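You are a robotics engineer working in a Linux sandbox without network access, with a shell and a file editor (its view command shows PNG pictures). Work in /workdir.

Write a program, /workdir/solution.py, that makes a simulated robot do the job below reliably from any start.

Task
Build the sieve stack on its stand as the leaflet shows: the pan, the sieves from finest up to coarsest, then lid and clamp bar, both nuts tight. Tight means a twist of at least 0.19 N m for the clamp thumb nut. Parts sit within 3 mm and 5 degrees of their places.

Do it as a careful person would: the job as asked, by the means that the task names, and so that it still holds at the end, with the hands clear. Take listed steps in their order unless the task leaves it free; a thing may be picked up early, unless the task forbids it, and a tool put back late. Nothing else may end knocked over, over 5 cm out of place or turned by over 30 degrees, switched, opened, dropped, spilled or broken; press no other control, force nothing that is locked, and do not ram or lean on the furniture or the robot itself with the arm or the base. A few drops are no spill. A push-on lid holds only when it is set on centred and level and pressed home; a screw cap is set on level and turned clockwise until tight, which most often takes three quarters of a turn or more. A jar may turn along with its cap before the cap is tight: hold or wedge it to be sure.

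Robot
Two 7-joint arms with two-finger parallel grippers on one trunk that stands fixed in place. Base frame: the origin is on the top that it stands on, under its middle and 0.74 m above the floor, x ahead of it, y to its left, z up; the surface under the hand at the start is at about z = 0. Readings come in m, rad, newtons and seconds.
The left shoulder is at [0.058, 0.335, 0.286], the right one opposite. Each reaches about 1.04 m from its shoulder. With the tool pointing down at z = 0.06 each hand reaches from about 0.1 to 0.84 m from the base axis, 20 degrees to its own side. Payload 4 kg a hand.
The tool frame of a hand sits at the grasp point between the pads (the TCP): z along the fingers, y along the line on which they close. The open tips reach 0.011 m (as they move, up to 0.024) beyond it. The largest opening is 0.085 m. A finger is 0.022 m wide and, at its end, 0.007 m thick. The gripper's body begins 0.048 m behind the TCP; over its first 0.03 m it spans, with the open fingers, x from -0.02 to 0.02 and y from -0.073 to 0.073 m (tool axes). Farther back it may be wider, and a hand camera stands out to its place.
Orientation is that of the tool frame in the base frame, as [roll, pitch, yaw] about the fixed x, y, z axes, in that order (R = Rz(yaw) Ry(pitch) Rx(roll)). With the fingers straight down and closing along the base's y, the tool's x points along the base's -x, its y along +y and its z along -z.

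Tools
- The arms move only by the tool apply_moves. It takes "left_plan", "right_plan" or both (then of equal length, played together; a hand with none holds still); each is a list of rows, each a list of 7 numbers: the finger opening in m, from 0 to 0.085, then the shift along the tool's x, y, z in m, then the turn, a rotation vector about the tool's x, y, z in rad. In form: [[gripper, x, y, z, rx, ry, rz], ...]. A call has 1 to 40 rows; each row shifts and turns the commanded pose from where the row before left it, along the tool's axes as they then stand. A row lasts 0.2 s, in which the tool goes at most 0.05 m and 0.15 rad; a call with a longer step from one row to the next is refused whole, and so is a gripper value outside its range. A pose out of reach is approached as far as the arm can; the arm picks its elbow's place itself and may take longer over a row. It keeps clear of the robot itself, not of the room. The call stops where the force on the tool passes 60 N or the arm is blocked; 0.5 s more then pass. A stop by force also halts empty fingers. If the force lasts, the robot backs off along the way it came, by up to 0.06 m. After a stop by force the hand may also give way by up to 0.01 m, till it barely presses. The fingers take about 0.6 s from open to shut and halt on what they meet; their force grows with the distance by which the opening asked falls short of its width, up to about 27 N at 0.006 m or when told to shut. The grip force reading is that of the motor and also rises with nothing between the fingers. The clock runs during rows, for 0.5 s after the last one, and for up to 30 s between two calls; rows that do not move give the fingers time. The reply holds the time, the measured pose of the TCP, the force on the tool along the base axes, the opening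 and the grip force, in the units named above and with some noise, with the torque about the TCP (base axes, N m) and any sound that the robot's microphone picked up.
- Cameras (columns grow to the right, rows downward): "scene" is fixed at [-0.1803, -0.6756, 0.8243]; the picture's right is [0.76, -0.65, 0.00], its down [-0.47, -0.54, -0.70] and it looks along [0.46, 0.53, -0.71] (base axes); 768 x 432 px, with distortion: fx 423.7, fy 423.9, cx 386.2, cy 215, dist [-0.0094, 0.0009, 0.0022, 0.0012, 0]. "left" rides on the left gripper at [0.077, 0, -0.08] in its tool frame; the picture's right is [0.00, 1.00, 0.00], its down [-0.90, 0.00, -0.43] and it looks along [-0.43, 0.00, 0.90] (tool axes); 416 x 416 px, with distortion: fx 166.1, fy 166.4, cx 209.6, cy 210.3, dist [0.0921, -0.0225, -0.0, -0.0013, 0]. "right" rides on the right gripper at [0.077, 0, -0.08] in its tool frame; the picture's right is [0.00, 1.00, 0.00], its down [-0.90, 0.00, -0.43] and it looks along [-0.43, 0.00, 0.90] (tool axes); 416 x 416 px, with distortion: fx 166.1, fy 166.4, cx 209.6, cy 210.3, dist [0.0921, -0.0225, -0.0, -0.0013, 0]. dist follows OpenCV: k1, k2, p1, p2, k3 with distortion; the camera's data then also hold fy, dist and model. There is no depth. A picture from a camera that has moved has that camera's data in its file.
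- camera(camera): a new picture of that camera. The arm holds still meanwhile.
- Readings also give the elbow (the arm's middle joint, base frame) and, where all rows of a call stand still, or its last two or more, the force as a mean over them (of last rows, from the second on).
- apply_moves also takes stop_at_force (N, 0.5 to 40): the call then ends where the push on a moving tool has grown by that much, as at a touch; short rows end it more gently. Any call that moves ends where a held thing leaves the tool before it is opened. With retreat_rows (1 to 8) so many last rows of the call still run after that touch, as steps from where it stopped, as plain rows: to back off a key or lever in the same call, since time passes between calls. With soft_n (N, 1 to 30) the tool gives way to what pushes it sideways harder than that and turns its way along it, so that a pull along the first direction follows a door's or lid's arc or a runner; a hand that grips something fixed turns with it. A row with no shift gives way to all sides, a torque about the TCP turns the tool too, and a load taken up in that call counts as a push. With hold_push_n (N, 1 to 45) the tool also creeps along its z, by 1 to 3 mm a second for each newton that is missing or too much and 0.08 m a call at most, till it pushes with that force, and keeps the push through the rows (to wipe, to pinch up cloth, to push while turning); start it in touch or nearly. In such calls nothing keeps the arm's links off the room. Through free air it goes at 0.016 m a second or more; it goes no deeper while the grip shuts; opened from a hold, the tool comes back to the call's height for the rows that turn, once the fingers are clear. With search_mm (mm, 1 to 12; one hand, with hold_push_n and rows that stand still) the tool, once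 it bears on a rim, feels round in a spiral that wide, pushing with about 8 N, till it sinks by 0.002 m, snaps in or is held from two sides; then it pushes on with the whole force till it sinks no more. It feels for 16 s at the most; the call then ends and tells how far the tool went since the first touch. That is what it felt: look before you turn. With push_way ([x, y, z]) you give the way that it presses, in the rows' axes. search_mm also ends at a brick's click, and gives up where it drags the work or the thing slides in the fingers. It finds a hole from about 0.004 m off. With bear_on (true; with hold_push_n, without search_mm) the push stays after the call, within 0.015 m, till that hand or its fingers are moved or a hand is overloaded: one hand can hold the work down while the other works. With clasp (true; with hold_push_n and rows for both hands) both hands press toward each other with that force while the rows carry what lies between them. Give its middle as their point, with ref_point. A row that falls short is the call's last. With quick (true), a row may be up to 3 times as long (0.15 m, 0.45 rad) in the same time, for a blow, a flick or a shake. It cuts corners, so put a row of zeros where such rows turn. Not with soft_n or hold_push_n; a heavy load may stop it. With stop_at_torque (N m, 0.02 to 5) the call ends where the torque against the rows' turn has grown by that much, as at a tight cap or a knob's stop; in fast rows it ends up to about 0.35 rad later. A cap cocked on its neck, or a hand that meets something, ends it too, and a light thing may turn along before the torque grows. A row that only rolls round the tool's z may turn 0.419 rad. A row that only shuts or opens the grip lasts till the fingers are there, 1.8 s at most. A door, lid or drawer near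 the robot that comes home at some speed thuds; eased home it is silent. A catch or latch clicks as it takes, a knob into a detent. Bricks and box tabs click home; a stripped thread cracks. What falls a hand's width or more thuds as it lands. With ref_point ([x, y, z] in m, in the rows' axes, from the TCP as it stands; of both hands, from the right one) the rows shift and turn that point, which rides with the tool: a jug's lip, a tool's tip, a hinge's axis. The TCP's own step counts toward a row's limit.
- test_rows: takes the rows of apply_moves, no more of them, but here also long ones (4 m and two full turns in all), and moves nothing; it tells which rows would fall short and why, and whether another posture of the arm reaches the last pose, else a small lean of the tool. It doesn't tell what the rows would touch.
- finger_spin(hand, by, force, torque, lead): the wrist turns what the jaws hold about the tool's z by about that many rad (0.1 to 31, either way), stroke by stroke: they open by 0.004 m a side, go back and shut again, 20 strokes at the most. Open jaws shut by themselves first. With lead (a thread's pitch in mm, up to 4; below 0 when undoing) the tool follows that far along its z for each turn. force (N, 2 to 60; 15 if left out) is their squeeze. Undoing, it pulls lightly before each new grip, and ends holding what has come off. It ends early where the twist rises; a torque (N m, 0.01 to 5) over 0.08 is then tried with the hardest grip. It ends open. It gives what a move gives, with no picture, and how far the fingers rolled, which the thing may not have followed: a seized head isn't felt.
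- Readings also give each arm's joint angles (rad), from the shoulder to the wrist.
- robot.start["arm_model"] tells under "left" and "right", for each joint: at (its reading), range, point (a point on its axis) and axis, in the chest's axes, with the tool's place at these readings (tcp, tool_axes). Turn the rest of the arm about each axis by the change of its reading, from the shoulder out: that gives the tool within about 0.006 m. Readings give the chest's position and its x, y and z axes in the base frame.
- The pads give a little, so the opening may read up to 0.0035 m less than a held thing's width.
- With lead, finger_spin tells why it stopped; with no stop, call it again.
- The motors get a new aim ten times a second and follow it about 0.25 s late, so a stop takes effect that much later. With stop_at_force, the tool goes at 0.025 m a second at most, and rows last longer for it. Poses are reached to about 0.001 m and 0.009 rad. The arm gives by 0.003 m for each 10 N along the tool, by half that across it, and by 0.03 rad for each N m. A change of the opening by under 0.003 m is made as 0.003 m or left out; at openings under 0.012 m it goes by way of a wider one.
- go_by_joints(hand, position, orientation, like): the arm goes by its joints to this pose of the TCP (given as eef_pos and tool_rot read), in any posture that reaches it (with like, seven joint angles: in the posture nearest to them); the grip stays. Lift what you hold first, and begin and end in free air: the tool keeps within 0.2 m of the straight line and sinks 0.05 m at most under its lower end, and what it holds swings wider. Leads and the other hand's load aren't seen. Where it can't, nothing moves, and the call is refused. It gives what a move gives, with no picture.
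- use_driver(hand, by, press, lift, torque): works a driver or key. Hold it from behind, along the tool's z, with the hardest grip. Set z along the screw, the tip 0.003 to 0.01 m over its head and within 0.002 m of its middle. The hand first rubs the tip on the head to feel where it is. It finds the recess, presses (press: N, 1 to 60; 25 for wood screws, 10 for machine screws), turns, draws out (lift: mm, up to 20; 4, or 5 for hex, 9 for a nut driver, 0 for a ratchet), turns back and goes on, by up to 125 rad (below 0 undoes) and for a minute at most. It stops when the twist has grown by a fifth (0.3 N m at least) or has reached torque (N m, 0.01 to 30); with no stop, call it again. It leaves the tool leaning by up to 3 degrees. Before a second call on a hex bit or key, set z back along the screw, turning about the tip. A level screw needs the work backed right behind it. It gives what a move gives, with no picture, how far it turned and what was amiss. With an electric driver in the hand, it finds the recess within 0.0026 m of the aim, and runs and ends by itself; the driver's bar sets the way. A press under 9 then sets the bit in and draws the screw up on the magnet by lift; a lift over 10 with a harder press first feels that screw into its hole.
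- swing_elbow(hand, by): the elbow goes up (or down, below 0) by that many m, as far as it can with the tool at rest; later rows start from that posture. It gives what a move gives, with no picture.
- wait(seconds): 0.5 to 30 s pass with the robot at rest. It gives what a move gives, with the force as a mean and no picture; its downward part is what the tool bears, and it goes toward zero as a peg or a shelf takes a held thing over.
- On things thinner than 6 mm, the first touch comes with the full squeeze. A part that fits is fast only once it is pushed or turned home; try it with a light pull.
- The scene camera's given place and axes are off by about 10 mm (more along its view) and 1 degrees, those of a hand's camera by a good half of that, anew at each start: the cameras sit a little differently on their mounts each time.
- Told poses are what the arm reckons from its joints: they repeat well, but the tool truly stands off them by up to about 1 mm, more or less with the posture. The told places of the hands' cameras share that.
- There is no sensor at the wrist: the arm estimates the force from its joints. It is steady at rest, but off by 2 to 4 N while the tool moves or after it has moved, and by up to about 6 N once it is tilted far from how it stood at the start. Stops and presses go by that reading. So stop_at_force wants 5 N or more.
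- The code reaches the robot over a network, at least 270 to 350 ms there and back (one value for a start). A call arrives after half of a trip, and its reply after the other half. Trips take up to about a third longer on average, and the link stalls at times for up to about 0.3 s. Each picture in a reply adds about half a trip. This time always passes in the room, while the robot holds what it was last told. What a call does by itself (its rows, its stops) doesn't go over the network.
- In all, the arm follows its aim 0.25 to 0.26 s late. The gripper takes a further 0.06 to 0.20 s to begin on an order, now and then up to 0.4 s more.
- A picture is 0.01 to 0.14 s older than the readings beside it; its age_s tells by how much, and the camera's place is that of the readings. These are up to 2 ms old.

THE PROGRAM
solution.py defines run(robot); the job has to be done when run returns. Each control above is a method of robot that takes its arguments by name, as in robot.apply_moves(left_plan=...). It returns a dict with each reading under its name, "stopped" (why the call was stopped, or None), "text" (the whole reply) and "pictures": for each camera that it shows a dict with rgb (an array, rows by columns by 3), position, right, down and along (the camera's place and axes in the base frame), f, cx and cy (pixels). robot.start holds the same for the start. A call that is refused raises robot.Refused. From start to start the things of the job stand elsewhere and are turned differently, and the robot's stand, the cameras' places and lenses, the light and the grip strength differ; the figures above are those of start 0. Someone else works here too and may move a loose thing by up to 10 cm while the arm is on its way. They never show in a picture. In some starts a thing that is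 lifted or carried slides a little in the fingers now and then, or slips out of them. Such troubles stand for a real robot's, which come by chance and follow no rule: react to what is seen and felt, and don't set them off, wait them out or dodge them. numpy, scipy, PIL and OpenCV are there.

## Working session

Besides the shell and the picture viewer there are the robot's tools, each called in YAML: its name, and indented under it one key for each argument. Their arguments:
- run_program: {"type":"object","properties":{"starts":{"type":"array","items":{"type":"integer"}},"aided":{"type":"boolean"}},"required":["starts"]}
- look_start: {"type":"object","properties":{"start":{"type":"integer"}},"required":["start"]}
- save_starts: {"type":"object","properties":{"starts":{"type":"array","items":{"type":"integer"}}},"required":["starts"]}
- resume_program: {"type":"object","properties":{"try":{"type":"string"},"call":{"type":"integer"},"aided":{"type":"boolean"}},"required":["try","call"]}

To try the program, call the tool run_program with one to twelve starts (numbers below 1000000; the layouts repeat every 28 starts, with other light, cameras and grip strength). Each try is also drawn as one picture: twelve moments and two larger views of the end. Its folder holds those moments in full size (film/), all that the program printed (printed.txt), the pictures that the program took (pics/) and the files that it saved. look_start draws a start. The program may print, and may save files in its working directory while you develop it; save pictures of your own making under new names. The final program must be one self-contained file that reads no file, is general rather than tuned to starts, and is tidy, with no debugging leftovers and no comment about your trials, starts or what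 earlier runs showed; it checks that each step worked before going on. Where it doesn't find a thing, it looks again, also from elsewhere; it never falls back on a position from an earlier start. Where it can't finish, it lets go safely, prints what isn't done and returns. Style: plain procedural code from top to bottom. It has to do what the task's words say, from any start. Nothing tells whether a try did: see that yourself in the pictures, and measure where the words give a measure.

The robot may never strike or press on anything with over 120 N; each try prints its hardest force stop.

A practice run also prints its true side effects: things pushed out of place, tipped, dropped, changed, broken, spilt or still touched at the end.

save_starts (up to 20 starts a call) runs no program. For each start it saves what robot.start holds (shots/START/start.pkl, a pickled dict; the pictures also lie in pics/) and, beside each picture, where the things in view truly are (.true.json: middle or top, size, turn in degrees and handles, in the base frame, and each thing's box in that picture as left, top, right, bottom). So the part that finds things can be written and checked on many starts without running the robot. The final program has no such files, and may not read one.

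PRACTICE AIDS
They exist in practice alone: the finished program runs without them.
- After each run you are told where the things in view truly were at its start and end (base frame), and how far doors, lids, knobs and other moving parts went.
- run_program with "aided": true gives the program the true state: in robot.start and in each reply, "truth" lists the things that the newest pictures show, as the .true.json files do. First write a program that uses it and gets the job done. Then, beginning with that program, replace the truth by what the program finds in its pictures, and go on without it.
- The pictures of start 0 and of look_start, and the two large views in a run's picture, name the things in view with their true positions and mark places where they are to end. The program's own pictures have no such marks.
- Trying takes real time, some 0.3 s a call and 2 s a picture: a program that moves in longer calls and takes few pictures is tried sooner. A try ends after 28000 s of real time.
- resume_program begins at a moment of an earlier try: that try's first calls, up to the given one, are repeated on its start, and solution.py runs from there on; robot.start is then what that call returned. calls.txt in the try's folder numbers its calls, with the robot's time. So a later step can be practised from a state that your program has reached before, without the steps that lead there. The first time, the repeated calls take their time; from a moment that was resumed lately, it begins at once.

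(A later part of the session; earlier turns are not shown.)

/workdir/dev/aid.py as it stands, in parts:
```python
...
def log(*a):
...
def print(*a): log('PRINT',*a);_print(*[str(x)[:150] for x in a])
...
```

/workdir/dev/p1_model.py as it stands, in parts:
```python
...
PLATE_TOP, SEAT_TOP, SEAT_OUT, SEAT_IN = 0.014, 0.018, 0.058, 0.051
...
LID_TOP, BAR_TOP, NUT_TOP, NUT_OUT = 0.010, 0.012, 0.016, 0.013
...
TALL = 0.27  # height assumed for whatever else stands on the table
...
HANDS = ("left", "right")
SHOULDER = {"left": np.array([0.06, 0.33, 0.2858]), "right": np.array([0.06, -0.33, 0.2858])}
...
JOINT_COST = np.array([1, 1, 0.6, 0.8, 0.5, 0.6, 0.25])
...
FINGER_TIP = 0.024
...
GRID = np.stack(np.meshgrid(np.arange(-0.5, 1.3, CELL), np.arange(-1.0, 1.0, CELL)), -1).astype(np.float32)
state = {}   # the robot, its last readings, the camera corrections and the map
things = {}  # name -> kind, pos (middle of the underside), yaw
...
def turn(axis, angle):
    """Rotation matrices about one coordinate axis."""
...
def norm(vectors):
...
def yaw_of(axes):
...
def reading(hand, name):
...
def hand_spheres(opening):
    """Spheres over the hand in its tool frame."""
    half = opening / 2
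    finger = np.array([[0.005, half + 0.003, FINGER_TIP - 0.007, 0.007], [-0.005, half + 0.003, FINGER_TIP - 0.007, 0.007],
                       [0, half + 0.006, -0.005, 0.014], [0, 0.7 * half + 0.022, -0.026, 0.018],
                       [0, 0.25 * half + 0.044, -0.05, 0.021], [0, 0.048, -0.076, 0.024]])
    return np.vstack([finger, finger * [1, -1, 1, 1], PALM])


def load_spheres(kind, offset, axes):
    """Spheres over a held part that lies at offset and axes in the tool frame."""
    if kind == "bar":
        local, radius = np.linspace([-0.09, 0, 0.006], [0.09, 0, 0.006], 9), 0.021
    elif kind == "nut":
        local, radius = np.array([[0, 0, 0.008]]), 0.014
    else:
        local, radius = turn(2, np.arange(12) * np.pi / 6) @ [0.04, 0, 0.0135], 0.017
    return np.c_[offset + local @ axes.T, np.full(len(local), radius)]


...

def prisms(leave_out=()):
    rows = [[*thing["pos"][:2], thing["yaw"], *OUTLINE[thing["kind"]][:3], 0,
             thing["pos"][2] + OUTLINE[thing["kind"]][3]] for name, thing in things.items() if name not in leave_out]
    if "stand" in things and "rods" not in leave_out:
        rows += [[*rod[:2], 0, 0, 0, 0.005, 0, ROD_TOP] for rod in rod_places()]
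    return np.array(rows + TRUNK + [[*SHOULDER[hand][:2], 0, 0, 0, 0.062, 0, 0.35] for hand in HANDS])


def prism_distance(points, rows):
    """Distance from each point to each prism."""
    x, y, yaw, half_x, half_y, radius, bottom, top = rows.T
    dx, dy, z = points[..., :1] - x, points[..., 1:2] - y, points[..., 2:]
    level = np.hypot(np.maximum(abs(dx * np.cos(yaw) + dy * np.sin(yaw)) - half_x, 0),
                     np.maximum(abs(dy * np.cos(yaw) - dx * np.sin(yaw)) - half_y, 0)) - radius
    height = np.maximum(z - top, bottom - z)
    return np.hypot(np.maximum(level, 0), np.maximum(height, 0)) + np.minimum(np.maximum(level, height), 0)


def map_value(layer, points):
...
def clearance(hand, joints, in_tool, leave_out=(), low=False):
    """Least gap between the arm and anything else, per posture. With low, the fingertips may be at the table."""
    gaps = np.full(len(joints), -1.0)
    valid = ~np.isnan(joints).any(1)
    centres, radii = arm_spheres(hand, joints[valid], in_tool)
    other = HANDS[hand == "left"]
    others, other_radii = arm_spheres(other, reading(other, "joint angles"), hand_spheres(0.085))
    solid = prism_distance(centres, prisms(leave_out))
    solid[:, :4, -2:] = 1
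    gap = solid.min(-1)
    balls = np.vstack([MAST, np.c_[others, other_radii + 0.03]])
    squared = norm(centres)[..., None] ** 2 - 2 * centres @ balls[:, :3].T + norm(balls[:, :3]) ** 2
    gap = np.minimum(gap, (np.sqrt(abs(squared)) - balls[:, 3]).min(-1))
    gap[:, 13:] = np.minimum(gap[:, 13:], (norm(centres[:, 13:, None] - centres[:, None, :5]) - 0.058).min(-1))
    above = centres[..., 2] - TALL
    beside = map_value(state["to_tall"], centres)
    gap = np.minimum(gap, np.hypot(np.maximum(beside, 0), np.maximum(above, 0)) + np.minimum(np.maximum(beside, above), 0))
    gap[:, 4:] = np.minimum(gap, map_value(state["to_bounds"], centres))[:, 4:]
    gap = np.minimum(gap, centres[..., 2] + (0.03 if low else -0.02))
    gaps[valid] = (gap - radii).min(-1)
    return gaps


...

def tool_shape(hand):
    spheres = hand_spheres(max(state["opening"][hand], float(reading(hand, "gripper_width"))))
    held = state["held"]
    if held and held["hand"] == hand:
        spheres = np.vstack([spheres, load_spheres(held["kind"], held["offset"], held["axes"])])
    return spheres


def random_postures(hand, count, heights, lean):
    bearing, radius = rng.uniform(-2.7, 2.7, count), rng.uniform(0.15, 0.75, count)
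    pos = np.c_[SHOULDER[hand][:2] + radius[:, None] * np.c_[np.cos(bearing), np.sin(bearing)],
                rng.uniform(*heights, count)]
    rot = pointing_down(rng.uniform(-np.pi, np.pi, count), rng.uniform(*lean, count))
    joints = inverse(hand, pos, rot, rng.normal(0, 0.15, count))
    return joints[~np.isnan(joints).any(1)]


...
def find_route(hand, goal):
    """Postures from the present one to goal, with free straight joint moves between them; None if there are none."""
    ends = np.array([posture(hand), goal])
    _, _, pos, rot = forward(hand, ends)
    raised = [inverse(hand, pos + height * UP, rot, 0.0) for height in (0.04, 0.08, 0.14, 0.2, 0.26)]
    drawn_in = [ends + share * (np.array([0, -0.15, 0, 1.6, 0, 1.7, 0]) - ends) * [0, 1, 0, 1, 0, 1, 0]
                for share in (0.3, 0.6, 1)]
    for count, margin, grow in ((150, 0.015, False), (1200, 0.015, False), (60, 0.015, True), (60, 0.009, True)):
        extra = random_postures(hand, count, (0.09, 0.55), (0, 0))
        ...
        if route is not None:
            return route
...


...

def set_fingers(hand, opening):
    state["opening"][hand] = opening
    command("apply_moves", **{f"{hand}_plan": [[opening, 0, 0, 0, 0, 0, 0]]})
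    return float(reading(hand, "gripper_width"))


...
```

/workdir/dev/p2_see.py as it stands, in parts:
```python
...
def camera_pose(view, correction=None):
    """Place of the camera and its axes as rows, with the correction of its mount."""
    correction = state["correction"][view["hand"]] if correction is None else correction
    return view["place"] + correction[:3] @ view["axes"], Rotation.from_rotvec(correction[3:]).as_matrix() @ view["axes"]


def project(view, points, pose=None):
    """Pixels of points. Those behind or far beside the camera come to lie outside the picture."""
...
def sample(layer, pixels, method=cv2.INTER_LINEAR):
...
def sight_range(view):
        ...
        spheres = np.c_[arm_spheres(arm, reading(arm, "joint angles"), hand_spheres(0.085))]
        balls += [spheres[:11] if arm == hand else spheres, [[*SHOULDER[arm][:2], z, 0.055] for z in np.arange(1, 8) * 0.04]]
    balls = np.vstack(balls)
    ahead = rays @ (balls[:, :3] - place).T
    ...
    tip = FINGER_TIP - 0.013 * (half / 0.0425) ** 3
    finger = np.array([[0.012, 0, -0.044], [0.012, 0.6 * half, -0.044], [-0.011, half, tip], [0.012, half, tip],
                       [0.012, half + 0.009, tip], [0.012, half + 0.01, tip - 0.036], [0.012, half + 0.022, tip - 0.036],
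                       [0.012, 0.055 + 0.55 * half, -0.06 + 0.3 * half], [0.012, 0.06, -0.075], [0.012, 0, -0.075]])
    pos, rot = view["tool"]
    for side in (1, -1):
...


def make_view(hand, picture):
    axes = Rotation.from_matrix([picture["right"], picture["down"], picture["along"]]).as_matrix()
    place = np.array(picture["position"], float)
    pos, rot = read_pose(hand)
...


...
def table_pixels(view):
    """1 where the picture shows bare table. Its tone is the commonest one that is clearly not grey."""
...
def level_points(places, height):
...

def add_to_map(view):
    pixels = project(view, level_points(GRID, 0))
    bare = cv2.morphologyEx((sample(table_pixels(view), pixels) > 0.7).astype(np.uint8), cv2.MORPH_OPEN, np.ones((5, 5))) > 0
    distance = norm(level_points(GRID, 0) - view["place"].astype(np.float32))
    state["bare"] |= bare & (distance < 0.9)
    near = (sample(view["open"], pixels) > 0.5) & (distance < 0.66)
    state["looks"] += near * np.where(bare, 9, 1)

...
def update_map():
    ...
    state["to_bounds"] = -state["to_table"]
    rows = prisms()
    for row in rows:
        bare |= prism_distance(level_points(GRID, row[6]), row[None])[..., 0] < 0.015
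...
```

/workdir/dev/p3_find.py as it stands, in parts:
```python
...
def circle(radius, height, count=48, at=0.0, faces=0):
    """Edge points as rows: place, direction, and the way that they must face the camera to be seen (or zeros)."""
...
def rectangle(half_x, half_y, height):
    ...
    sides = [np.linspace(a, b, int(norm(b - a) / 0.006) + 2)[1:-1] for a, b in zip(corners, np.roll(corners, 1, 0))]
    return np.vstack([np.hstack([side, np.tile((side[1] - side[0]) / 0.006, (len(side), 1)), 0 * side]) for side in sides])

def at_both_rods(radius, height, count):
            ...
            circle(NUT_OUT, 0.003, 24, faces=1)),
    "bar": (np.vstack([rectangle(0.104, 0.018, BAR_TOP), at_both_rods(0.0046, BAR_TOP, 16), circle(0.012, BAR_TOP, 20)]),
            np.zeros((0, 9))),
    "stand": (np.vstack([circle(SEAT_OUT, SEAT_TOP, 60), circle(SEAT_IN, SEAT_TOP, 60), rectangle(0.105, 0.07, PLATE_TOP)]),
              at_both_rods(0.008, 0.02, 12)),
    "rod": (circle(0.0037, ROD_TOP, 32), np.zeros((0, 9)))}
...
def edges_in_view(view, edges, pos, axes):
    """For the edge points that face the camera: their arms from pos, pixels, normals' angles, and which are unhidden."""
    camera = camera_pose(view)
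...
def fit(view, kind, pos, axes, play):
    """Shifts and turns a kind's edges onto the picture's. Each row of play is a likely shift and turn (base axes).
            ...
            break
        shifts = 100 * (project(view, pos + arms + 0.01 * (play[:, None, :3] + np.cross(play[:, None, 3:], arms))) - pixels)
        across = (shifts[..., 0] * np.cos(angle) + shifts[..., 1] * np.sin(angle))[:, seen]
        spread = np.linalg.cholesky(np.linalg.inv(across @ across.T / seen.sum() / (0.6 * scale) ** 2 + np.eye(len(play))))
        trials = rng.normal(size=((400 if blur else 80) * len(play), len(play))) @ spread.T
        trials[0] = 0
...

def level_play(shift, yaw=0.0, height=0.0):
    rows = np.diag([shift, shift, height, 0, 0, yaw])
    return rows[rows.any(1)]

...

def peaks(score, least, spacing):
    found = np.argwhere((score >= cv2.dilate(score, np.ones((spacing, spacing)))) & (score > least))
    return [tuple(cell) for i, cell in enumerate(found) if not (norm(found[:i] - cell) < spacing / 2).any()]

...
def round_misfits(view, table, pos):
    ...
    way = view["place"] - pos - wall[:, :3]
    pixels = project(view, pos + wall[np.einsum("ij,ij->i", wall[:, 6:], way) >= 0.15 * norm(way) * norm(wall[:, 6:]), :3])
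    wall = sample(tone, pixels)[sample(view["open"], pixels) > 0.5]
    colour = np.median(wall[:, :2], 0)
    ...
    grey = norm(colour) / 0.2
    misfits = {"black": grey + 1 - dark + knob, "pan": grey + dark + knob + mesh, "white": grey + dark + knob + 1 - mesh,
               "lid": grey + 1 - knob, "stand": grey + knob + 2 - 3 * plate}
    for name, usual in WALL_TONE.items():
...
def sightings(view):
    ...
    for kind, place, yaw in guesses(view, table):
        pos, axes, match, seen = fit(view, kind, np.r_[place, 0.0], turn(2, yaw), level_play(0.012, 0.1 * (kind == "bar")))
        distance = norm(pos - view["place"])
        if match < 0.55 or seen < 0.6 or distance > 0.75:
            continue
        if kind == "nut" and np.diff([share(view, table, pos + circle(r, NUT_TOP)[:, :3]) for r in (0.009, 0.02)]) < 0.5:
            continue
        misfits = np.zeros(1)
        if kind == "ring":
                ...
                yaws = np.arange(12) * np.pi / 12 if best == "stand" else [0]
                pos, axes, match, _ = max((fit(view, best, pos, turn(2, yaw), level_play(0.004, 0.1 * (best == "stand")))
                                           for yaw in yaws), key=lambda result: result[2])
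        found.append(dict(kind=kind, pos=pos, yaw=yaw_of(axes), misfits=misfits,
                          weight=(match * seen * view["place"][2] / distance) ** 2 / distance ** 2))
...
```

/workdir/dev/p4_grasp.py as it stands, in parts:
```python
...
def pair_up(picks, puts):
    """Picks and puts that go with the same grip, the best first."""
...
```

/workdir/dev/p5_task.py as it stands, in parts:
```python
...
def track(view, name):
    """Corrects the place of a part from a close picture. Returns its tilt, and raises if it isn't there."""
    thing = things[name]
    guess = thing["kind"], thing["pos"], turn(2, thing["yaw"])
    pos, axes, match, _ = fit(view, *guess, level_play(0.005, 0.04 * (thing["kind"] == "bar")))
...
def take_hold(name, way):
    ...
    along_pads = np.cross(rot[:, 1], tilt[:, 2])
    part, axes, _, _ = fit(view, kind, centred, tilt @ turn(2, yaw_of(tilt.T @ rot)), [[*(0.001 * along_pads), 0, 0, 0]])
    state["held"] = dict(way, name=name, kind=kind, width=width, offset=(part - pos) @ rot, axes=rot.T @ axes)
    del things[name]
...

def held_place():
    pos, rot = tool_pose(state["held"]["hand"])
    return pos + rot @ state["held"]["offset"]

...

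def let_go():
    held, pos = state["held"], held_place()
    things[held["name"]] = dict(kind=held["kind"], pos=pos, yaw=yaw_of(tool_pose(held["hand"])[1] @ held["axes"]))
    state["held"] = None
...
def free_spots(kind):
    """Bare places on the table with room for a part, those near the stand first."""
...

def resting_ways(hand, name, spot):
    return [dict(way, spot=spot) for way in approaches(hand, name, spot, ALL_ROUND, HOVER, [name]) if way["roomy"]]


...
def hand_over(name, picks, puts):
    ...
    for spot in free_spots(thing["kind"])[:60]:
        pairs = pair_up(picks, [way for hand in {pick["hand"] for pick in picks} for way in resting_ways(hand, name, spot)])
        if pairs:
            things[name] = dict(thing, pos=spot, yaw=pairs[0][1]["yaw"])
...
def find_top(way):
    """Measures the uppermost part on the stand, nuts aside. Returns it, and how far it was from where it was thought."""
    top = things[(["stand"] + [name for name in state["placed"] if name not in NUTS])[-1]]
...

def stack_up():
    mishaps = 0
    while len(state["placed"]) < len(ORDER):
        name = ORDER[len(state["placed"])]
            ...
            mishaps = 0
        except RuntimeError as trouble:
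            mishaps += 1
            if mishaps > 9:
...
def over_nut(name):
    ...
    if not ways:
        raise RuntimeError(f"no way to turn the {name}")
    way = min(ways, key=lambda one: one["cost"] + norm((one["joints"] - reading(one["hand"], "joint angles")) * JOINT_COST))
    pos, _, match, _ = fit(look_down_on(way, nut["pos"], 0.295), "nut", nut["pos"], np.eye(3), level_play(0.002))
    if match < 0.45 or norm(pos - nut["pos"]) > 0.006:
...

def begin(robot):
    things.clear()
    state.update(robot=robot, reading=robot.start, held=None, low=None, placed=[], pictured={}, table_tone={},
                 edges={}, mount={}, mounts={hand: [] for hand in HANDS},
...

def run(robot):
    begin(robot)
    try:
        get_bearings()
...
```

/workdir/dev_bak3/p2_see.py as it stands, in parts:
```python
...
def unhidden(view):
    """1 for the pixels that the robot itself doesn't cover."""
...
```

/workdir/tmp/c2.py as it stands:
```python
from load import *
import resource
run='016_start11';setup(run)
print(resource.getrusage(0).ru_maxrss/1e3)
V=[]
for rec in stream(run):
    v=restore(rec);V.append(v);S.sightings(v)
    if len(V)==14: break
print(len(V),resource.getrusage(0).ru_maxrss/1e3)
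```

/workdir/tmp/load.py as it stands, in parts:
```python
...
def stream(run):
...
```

```bash
cd /workdir && python -m pyflakes tmp/clean.py; python -m pycodestyle --max-line-length=120 tmp/clean.py 2>&1 | head; awk 'length>120{print FILENAME": "FNR": "length}' dev/p[1-5]*.py; python - <<'E'
import ast,re
src=open('tmp/clean.py').read();tree=ast.parse(src)
names=[n.name for n in tree.body if isinstance(n,ast.FunctionDef)]
for n in tree.body:
    if isinstance(n,ast.Assign):
        for t in n.targets:
            names+=[x.id for x in ast.walk(t) if isinstance(x,ast.Name)]
print([n for n in names if len(re.findall(r'\b'+n+r'\b',src))<2])
for f in tree.body:
    if isinstance(f,ast.FunctionDef):
        st={x.id for x in ast.walk(f) if isinstance(x,ast.Name) and isinstance(x.ctx,ast.Store)}|{a.arg for a in f.args.args}
        ld={x.id for x in ast.walk(f) if isinstance(x,ast.Name) and isinstance(x.ctx,ast.Load)}
        if st-ld-{'_'}: print(f.name,'unused',st-ld-{'_'})
        if st&set(names): print(f.name,'shadows',st&set(names))
print([f.name for f in tree.body if isinstance(f,ast.FunctionDef) and not ast.get_docstring(f)])
E
```

```text
python3.13: No module named pycodestyle
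dev/p1_model.py: 154: 123
dev/p1_model.py: 224: 123
dev/p2_see.py: 8: 121
dev/p2_see.py: 40: 125
dev/p2_see.py: 48: 121
dev/p2_see.py: 105: 125
dev/p3_find.py: 14: 123
dev/p3_find.py: 28: 121
dev/p3_find.py: 30: 124
dev/p3_find.py: 55: 121
dev/p3_find.py: 88: 124
dev/p3_find.py: 90: 123
dev/p3_find.py: 166: 123
dev/p3_find.py: 183: 121
dev/p3_find.py: 195: 123
dev/p3_find.py: 199: 121
dev/p3_find.py: 209: 121
dev/p5_task.py: 88: 121
dev/p5_task.py: 211: 124
dev/p5_task.py: 260: 121
dev/p5_task.py: 475: 124
['run']
find_route shadows {'share'}
['wrap', 'norm', 'yaw_of', 'reading', 'read_pose', 'rod_places', 'prisms', 'map_value', 'tool_shape', 'random_postures', 'joint_line', 'check_hold', 'rise', 'set_fingers', 'park', 'sample', 'make_view', 'take_picture', 'level_points', 'add_to_map', 'rectangle', 'at_both_rods', 'level_play', 'kind_of', 'peaks', 'mean_under', 'nearest', 'check_grip', 'held_place', 'let_go', 'resting_ways', 'stack_up', 'begin', 'run']
python3.13: No module named pyflakes
```

View /workdir/runs/017_start13/film.png

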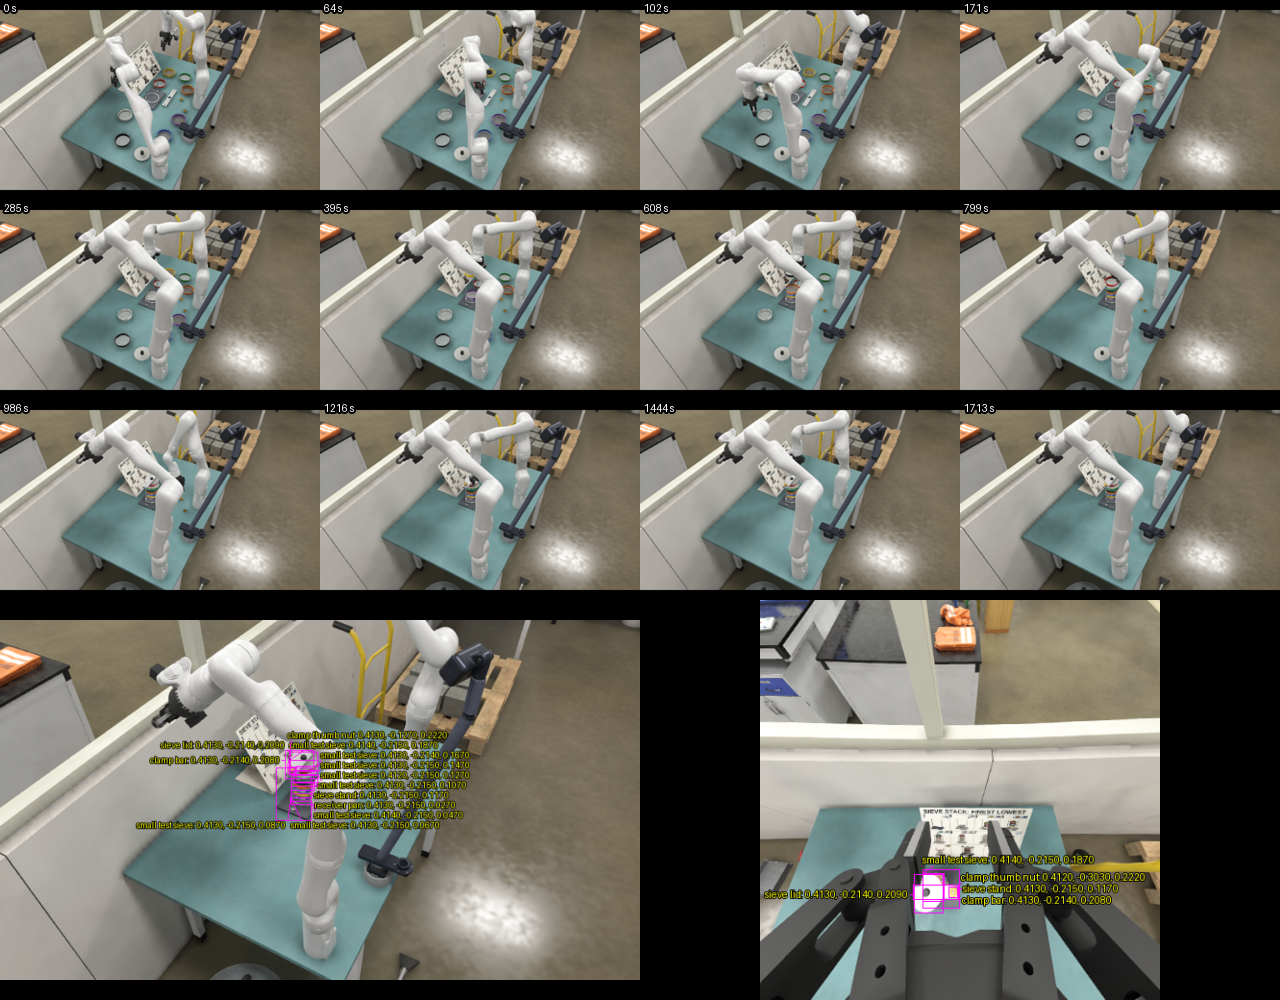

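```bash
cd /workdir && grep -H -E "PRINT .*(slipped|doesn't show)" runs/01[3-7]*/log.txt | cut -c6-120; cd tmp; cat > c4.py <<'E'
from load import *
import glob,re
for f in sorted(glob.glob('../runs/01[5-7]*/log.txt')):
    run=f.split('/')[2]
    ev=[(int(m[1]),m[2]) for l in open(f) if (m:=re.search(r"#(\d+) PRINT the (.*) slipped",l))]
    if not ev: continue
    recs=[(r[0],r[4]) for r in stream(run)]
    for c,n in ev:
        nxt=[t for k,t in recs if k>c][:3]
        print(run,n,c,{(t['name'],t['tilt']) for T in nxt for t in T if t['tilt']>2 and t['name']!='leaflet'})
E
python c4.py
```

```text
013_start1/log.txt:  707.6 #337 PRINT the green slipped out of the fingers; trying again
013_start1/log.txt: 1079.5 #559 PRINT Stopped: the first nut doesn't show on its rod. Not done: tightening.
014_start1/log.txt:  722.3 #417 PRINT the lid slipped out of the fingers; trying again
014_start1/log.txt:  964.2 #576 PRINT the first nut doesn't show where it should in the fingers; trying again
014_start1/log.txt: 1018.3 #600 PRINT a rod doesn't show where it should; trying again
014_start1/log.txt: 1066.7 #623 PRINT the first nut doesn't show where it should in the fingers; trying again
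014_start1/log.txt: 1302.2 #794 PRINT the first nut doesn't show where it should in the fingers; trying again
014_start1/log.txt: 1353.6 #817 PRINT a rod doesn't show where it should; trying again
014_start1/log.txt: 1400.8 #840 PRINT the first nut doesn't show where it should in the fingers; trying again
014_start19/log.txt:  874.1 #512 PRINT the first nut doesn't show where it should in the fingers; trying again
014_start19/log.txt:  913.7 #534 PRINT the first nut doesn't show where it should in the fingers; trying again
014_start19/log.txt:  951.5 #555 PRINT the first nut doesn't show where it should in the fingers; trying again
014_start19/log.txt:  989.6 #576 PRINT the first nut doesn't show where it should in the fingers; trying again
014_start19/log.txt: 1029.9 #598 PRINT the first nut doesn't show where it should in the fingers; trying again
014_start19/log.txt: 1068.7 #620 PRINT the first nut doesn't show where it should in the fingers; trying again
014_start19/log.txt: 1108.7 #642 PRINT the first nut doesn't show where it should in the fingers; trying again
014_start19/log.txt: 1147.7 #664 PRINT Stopped: the first nut doesn't show where it should in the fingers. Not done
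015_start5/log.txt:  980.5 #579 PRINT the bar slipped out of the fingers; trying again
016_start18/log.txt: 1025.0 #599 PRINT the bar doesn't show where it should in the fingers; trying again
016_start22/log.txt:  535.7 #262 PRINT the orange slipped out of the fingers; trying again
016_start22/log.txt:  806.3 #426 PRINT the red slipped out of the fingers; trying again
016_start22/log.txt:  956.2 #522 PRINT the bar slipped out of the fingers; trying again
016_start9/log.txt:  922.3 #514 PRINT the bar slipped out of the fingers; trying again
017_start13/log.txt:  962.5 #536 PRINT the first nut slipped out of the fingers; trying again
017_start27/log.txt:  549.0 #283 PRINT the black slipped out of the fingers; trying again
015_start5 bar 579 set()
016_start22 orange 262 set()
016_start22 red 426 set()
016_start22 bar 522 set()
016_start9 bar 514 set()
017_start13 first nut 536 set()
017_start27 black 283 set()
```

```bash
cd /workdir && python - <<'E'
def sub(path,a,b):
    path='dev/'+path;s=open(path).read();assert s.count(a)==1,(path,a,s.count(a));open(path,'w').write(s.replace(a,b))
p='p1_model.py'
sub(p,'''    half = opening / 2
    finger = np.array([[0.005, half + 0.003, FINGER_TIP - 0.007, 0.007], [-0.005, half + 0.003, FINGER_TIP - 0.007, 0.007],
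''','''    half, tip = opening / 2, FINGER_TIP - 0.007
    finger = np.array([[0.005, half + 0.003, tip, 0.007], [-0.005, half + 0.003, tip, 0.007],
''')
sub(p,'''def prism_distance(points, rows):''','''def solid_distance(beside, above):
    """Distance to an upright solid from the level and the vertical distance to it; negative within it."""
    return np.hypot(np.maximum(beside, 0), np.maximum(above, 0)) + np.minimum(np.maximum(beside, above), 0)


def prism_distance(points, rows):''')
sub(p,'''    height = np.maximum(z - top, bottom - z)
    return np.hypot(np.maximum(level, 0), np.maximum(height, 0)) + np.minimum(np.maximum(level, height), 0)
''','''    return solid_distance(level, np.maximum(z - top, bottom - z))
''')
sub(p,'''    above = centres[..., 2] - TALL
    beside = map_value(state["to_tall"], centres)
    gap = np.minimum(gap, np.hypot(np.maximum(beside, 0), np.maximum(above, 0)) + np.minimum(np.maximum(beside, above), 0))
''','''    gap = np.minimum(gap, solid_distance(map_value(state["to_tall"], centres), centres[..., 2] - TALL))
''')
sub(p,'''    drawn_in = [ends + share * (np.array([0, -0.15, 0, 1.6, 0, 1.7, 0]) - ends) * [0, 1, 0, 1, 0, 1, 0]
                for share in (0.3, 0.6, 1)]''','''    drawn_in = [ends + part * (np.array([0, -0.15, 0, 1.6, 0, 1.7, 0]) - ends) * [0, 1, 0, 1, 0, 1, 0]
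                for part in (0.3, 0.6, 1)]''')
sub(p,'''def prisms(leave_out=()):
''','''def prisms(leave_out=()):
    """The known things, the rods and the robot's fixed parts as prisms."""
''')
sub(p,'''def tool_shape(hand):
''','''def tool_shape(hand):
    """Spheres over the hand as it is now, with what it holds."""
''')
sub(p,'''def random_postures(hand, count, heights, lean):
''','''def random_postures(hand, count, heights, lean):
    """Postures all round the shoulder with the tool pointing down, within ranges of height and lean."""
''')
sub(p,'''def set_fingers(hand, opening):
''','''def set_fingers(hand, opening):
    """Opens or shuts the fingers. Returns the width at which they halt."""
''')
p='p2_see.py'
sub(p,'''    correction = state["correction"][view["hand"]] if correction is None else correction
    return view["place"] + correction[:3] @ view["axes"], Rotation.from_rotvec(correction[3:]).as_matrix() @ view["axes"]
''','''    shift, spin = np.split(state["correction"][view["hand"]] if correction is None else correction, 2)
    return view["place"] + shift @ view["axes"], Rotation.from_rotvec(spin).as_matrix() @ view["axes"]
''')
sub(p,'''        balls += [spheres[:11] if arm == hand else spheres, [[*SHOULDER[arm][:2], z, 0.055] for z in np.arange(1, 8) * 0.04]]
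''','''        column = [[*SHOULDER[arm][:2], z, 0.055] for z in np.arange(1, 8) * 0.04]
        balls += [spheres[:11] if arm == hand else spheres, column]
''')
sub(p,'''    finger = np.array([[0.012, 0, -0.044], [0.012, 0.6 * half, -0.044], [-0.011, half, tip], [0.012, half, tip],
                       [0.012, half + 0.009, tip], [0.012, half + 0.01, tip - 0.036], [0.012, half + 0.022, tip - 0.036],
                       [0.012, 0.055 + 0.55 * half, -0.06 + 0.3 * half], [0.012, 0.06, -0.075], [0.012, 0, -0.075]])''','''    finger = np.array([[0.012, 0, -0.044], [0.012, 0.6 * half, -0.044], [-0.011, half, tip],
                       [0.012, half, tip], [0.012, half + 0.009, tip], [0.012, half + 0.01, tip - 0.036],
                       [0.012, half + 0.022, tip - 0.036], [0.012, 0.055 + 0.55 * half, -0.06 + 0.3 * half],
                       [0.012, 0.06, -0.075], [0.012, 0, -0.075]])''')
sub(p,'''def make_view(hand, picture):
''','''def make_view(hand, picture):
    """A picture with its camera's data, the tool's pose, and which pixels the robot leaves open."""
''')
sub(p,'''def add_to_map(view):
    pixels = project(view, level_points(GRID, 0))
    bare = cv2.morphologyEx((sample(table_pixels(view), pixels) > 0.7).astype(np.uint8), cv2.MORPH_OPEN, np.ones((5, 5))) > 0
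''','''def add_to_map(view):
    """Notes where a picture shows bare table, and which places it has looked at."""
    pixels = project(view, level_points(GRID, 0))
    bare = (sample(table_pixels(view), pixels) > 0.7).astype(np.uint8)
    bare = cv2.morphologyEx(bare, cv2.MORPH_OPEN, np.ones((5, 5))) > 0
''')
sub(p,'''    rows = prisms()
    for row in rows:''','''    for row in prisms():''')
p='p3_find.py'
sub(p,'''    return np.vstack([np.hstack([side, np.tile((side[1] - side[0]) / 0.006, (len(side), 1)), 0 * side]) for side in sides])''','''    return np.vstack([np.hstack([side, np.gradient(side, axis=0) / 0.006, 0 * side]) for side in sides])''')
sub(p,'''    "bar": (np.vstack([rectangle(0.104, 0.018, BAR_TOP), at_both_rods(0.0046, BAR_TOP, 16), circle(0.012, BAR_TOP, 20)]),
            np.zeros((0, 9))),
    "stand": (np.vstack([circle(SEAT_OUT, SEAT_TOP, 60), circle(SEAT_IN, SEAT_TOP, 60), rectangle(0.105, 0.07, PLATE_TOP)]),
              at_both_rods(0.008, 0.02, 12)),''','''    "bar": (np.vstack([rectangle(0.104, 0.018, BAR_TOP), at_both_rods(0.0046, BAR_TOP, 16),
                       circle(0.012, BAR_TOP, 20)]), np.zeros((0, 9))),
    "stand": (np.vstack([circle(SEAT_OUT, SEAT_TOP, 60), circle(SEAT_IN, SEAT_TOP, 60),
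                         rectangle(0.105, 0.07, PLATE_TOP)]), at_both_rods(0.008, 0.02, 12)),''')
sub(p,'''"""For the edge points that face the camera: their arms from pos, pixels, normals' angles, and which are unhidden."""''','''"""For the edge points that face the camera: their arms from pos, pixels, normals' angles, and which show."""''')
sub(p,'''        shifts = 100 * (project(view, pos + arms + 0.01 * (play[:, None, :3] + np.cross(play[:, None, 3:], arms))) - pixels)
        across = (shifts[..., 0] * np.cos(angle) + shifts[..., 1] * np.sin(angle))[:, seen]
        spread = np.linalg.cholesky(np.linalg.inv(across @ across.T / seen.sum() / (0.6 * scale) ** 2 + np.eye(len(play))))
''','''        motions = play[:, None, :3] + np.cross(play[:, None, 3:], arms)
        shifts = 100 * (project(view, pos + arms + 0.01 * motions) - pixels)
        across = (shifts[..., 0] * np.cos(angle) + shifts[..., 1] * np.sin(angle))[:, seen] / (0.6 * scale)
        spread = np.linalg.cholesky(np.linalg.inv(across @ across.T / seen.sum() + np.eye(len(play))))
''')
sub(p,'''def level_play(shift, yaw=0.0, height=0.0):
''','''def level_play(shift, yaw=0.0, height=0.0):
    """The play of a part that stays level."""
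''')
sub(p,'''def peaks(score, least, spacing):
''','''def peaks(score, least, spacing):
    """The cells where score is above least and the highest around."""
''')
sub(p,'''    pixels = project(view, pos + wall[np.einsum("ij,ij->i", wall[:, 6:], way) >= 0.15 * norm(way) * norm(wall[:, 6:]), :3])
''','''    facing = np.einsum("ij,ij->i", wall[:, 6:], way) >= 0.15 * norm(way) * norm(wall[:, 6:])
    pixels = project(view, pos + wall[facing, :3])
''')
sub(p,'''    misfits = {"black": grey + 1 - dark + knob, "pan": grey + dark + knob + mesh, "white": grey + dark + knob + 1 - mesh,
               "lid": grey + 1 - knob, "stand": grey + knob + 2 - 3 * plate}''','''    misfits = {"black": grey + 1 - dark + knob, "white": grey + dark + knob + 1 - mesh,
               "pan": grey + dark + knob + mesh, "lid": grey + 1 - knob, "stand": grey + knob + 2 - 3 * plate}''')
sub(p,'''        pos, axes, match, seen = fit(view, kind, np.r_[place, 0.0], turn(2, yaw), level_play(0.012, 0.1 * (kind == "bar")))
''','''        play = level_play(0.012, 0.1 * (kind == "bar"))
        pos, axes, match, seen = fit(view, kind, np.r_[place, 0.0], turn(2, yaw), play)
''')
sub(p,'''        if kind == "nut" and np.diff([share(view, table, pos + circle(r, NUT_TOP)[:, :3]) for r in (0.009, 0.02)]) < 0.5:
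            continue
''','''        if kind == "nut":
            within, around = (share(view, table, pos + circle(radius, NUT_TOP)[:, :3]) for radius in (0.009, 0.02))
            if around - within < 0.5:
                continue
''')
sub(p,'''                pos, axes, match, _ = max((fit(view, best, pos, turn(2, yaw), level_play(0.004, 0.1 * (best == "stand")))
                                           for yaw in yaws), key=lambda result: result[2])
''','''                play = level_play(0.004, 0.1 * (best == "stand"))
                pos, axes, match, _ = max((fit(view, best, pos, turn(2, yaw), play) for yaw in yaws),
                                          key=lambda result: result[2])
''')
p='p5_task.py'
sub(p,'''    part, axes, _, _ = fit(view, kind, centred, tilt @ turn(2, yaw_of(tilt.T @ rot)), [[*(0.001 * along_pads), 0, 0, 0]])
''','''    axes = tilt @ turn(2, yaw_of(tilt.T @ rot))
    part, axes, _, _ = fit(view, kind, centred, axes, [[*(0.001 * along_pads), 0, 0, 0]])
''')
sub(p,'''        pairs = pair_up(picks, [way for hand in {pick["hand"] for pick in picks} for way in resting_ways(hand, name, spot)])
''','''        pairs = pair_up(picks, [way for hand in hands for way in resting_ways(hand, name, spot)])
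''')
sub(p,'''    thing = things[name]
    for spot in free_spots(thing["kind"])[:60]:''','''    thing, hands = things[name], sorted({pick["hand"] for pick in picks})
    for spot in free_spots(thing["kind"])[:60]:''')
sub(p,'''"""Measures the uppermost part on the stand, nuts aside. Returns it, and how far it was from where it was thought."""''','''"""Measures the uppermost part on the stand, nuts aside. Returns it, and how far off its noted place was."""''')
sub(p,'''    way = min(ways, key=lambda one: one["cost"] + norm((one["joints"] - reading(one["hand"], "joint angles")) * JOINT_COST))
''','''    way = min(ways, key=lambda one: one["cost"] + norm((one["joints"] - posture_of[one["hand"]]) * JOINT_COST))
''')
sub(p,'''        raise RuntimeError(f"no way to turn the {name}")
''','''        raise RuntimeError(f"no way to turn the {name}")
    posture_of = {hand: reading(hand, "joint angles") for hand in HANDS}
''')
sub(p,'''def held_place():
''','''def held_place():
    """Where the middle of the held part's underside is."""
''')
sub(p,'''def let_go():
''','''def let_go():
    """Opens the fingers and notes where the part was left."""
''')
sub(p,'''def resting_ways(hand, name, spot):
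''','''def resting_ways(hand, name, spot):
    """Roomy ways to set a part down at a spot on the table."""
''')
sub(p,'''def stack_up():
''','''def stack_up():
    """Seats the parts in the leaflet's order, trying each again after a mishap."""
''')
sub(p,'''def begin(robot):
''','''def begin(robot):
    """Starts with nothing known but the room that the arms themselves take up."""
''')
sub(p,'''def run(robot):
''','''def run(robot):
    """Does the job, or as much of it as can be done, and ends with both hands empty and clear."""
''')
sub(p,'''    except RuntimeError as trouble:
        print(f"Stopped:''','''    except Exception as trouble:
        print(f"Stopped:''')
sub(p,'''    except RuntimeError as trouble:
        print(f"The arms stay''','''    except Exception as trouble:
        print(f"The arms stay''')
E
cat >> dev/aid.py <<'E'
def _tb(name):
    f=globals()[name]
    def g(*a,**k):
        try: return f(*a,**k)
        except RuntimeError: raise
        except Exception: log(traceback.format_exc());raise
    globals()[name]=g
for _n in('get_bearings','stack_up','clamp','free_hands'): _tb(_n)
E
./build.sh dev; awk 'length>120{print FILENAME": "FNR": "length}' dev/p[1-5]*.py; cd tmp; python c2.py; python b7.py 3 18
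```

```text
1585 tmp/clean.py
133.012
14 256.24
3 blue:-0.2 bar:-0.2 first nut:-0.2 second nut:-0.4 11s
18 pan:0.2 lid:0.2 bar:ho-0.2 12s
```

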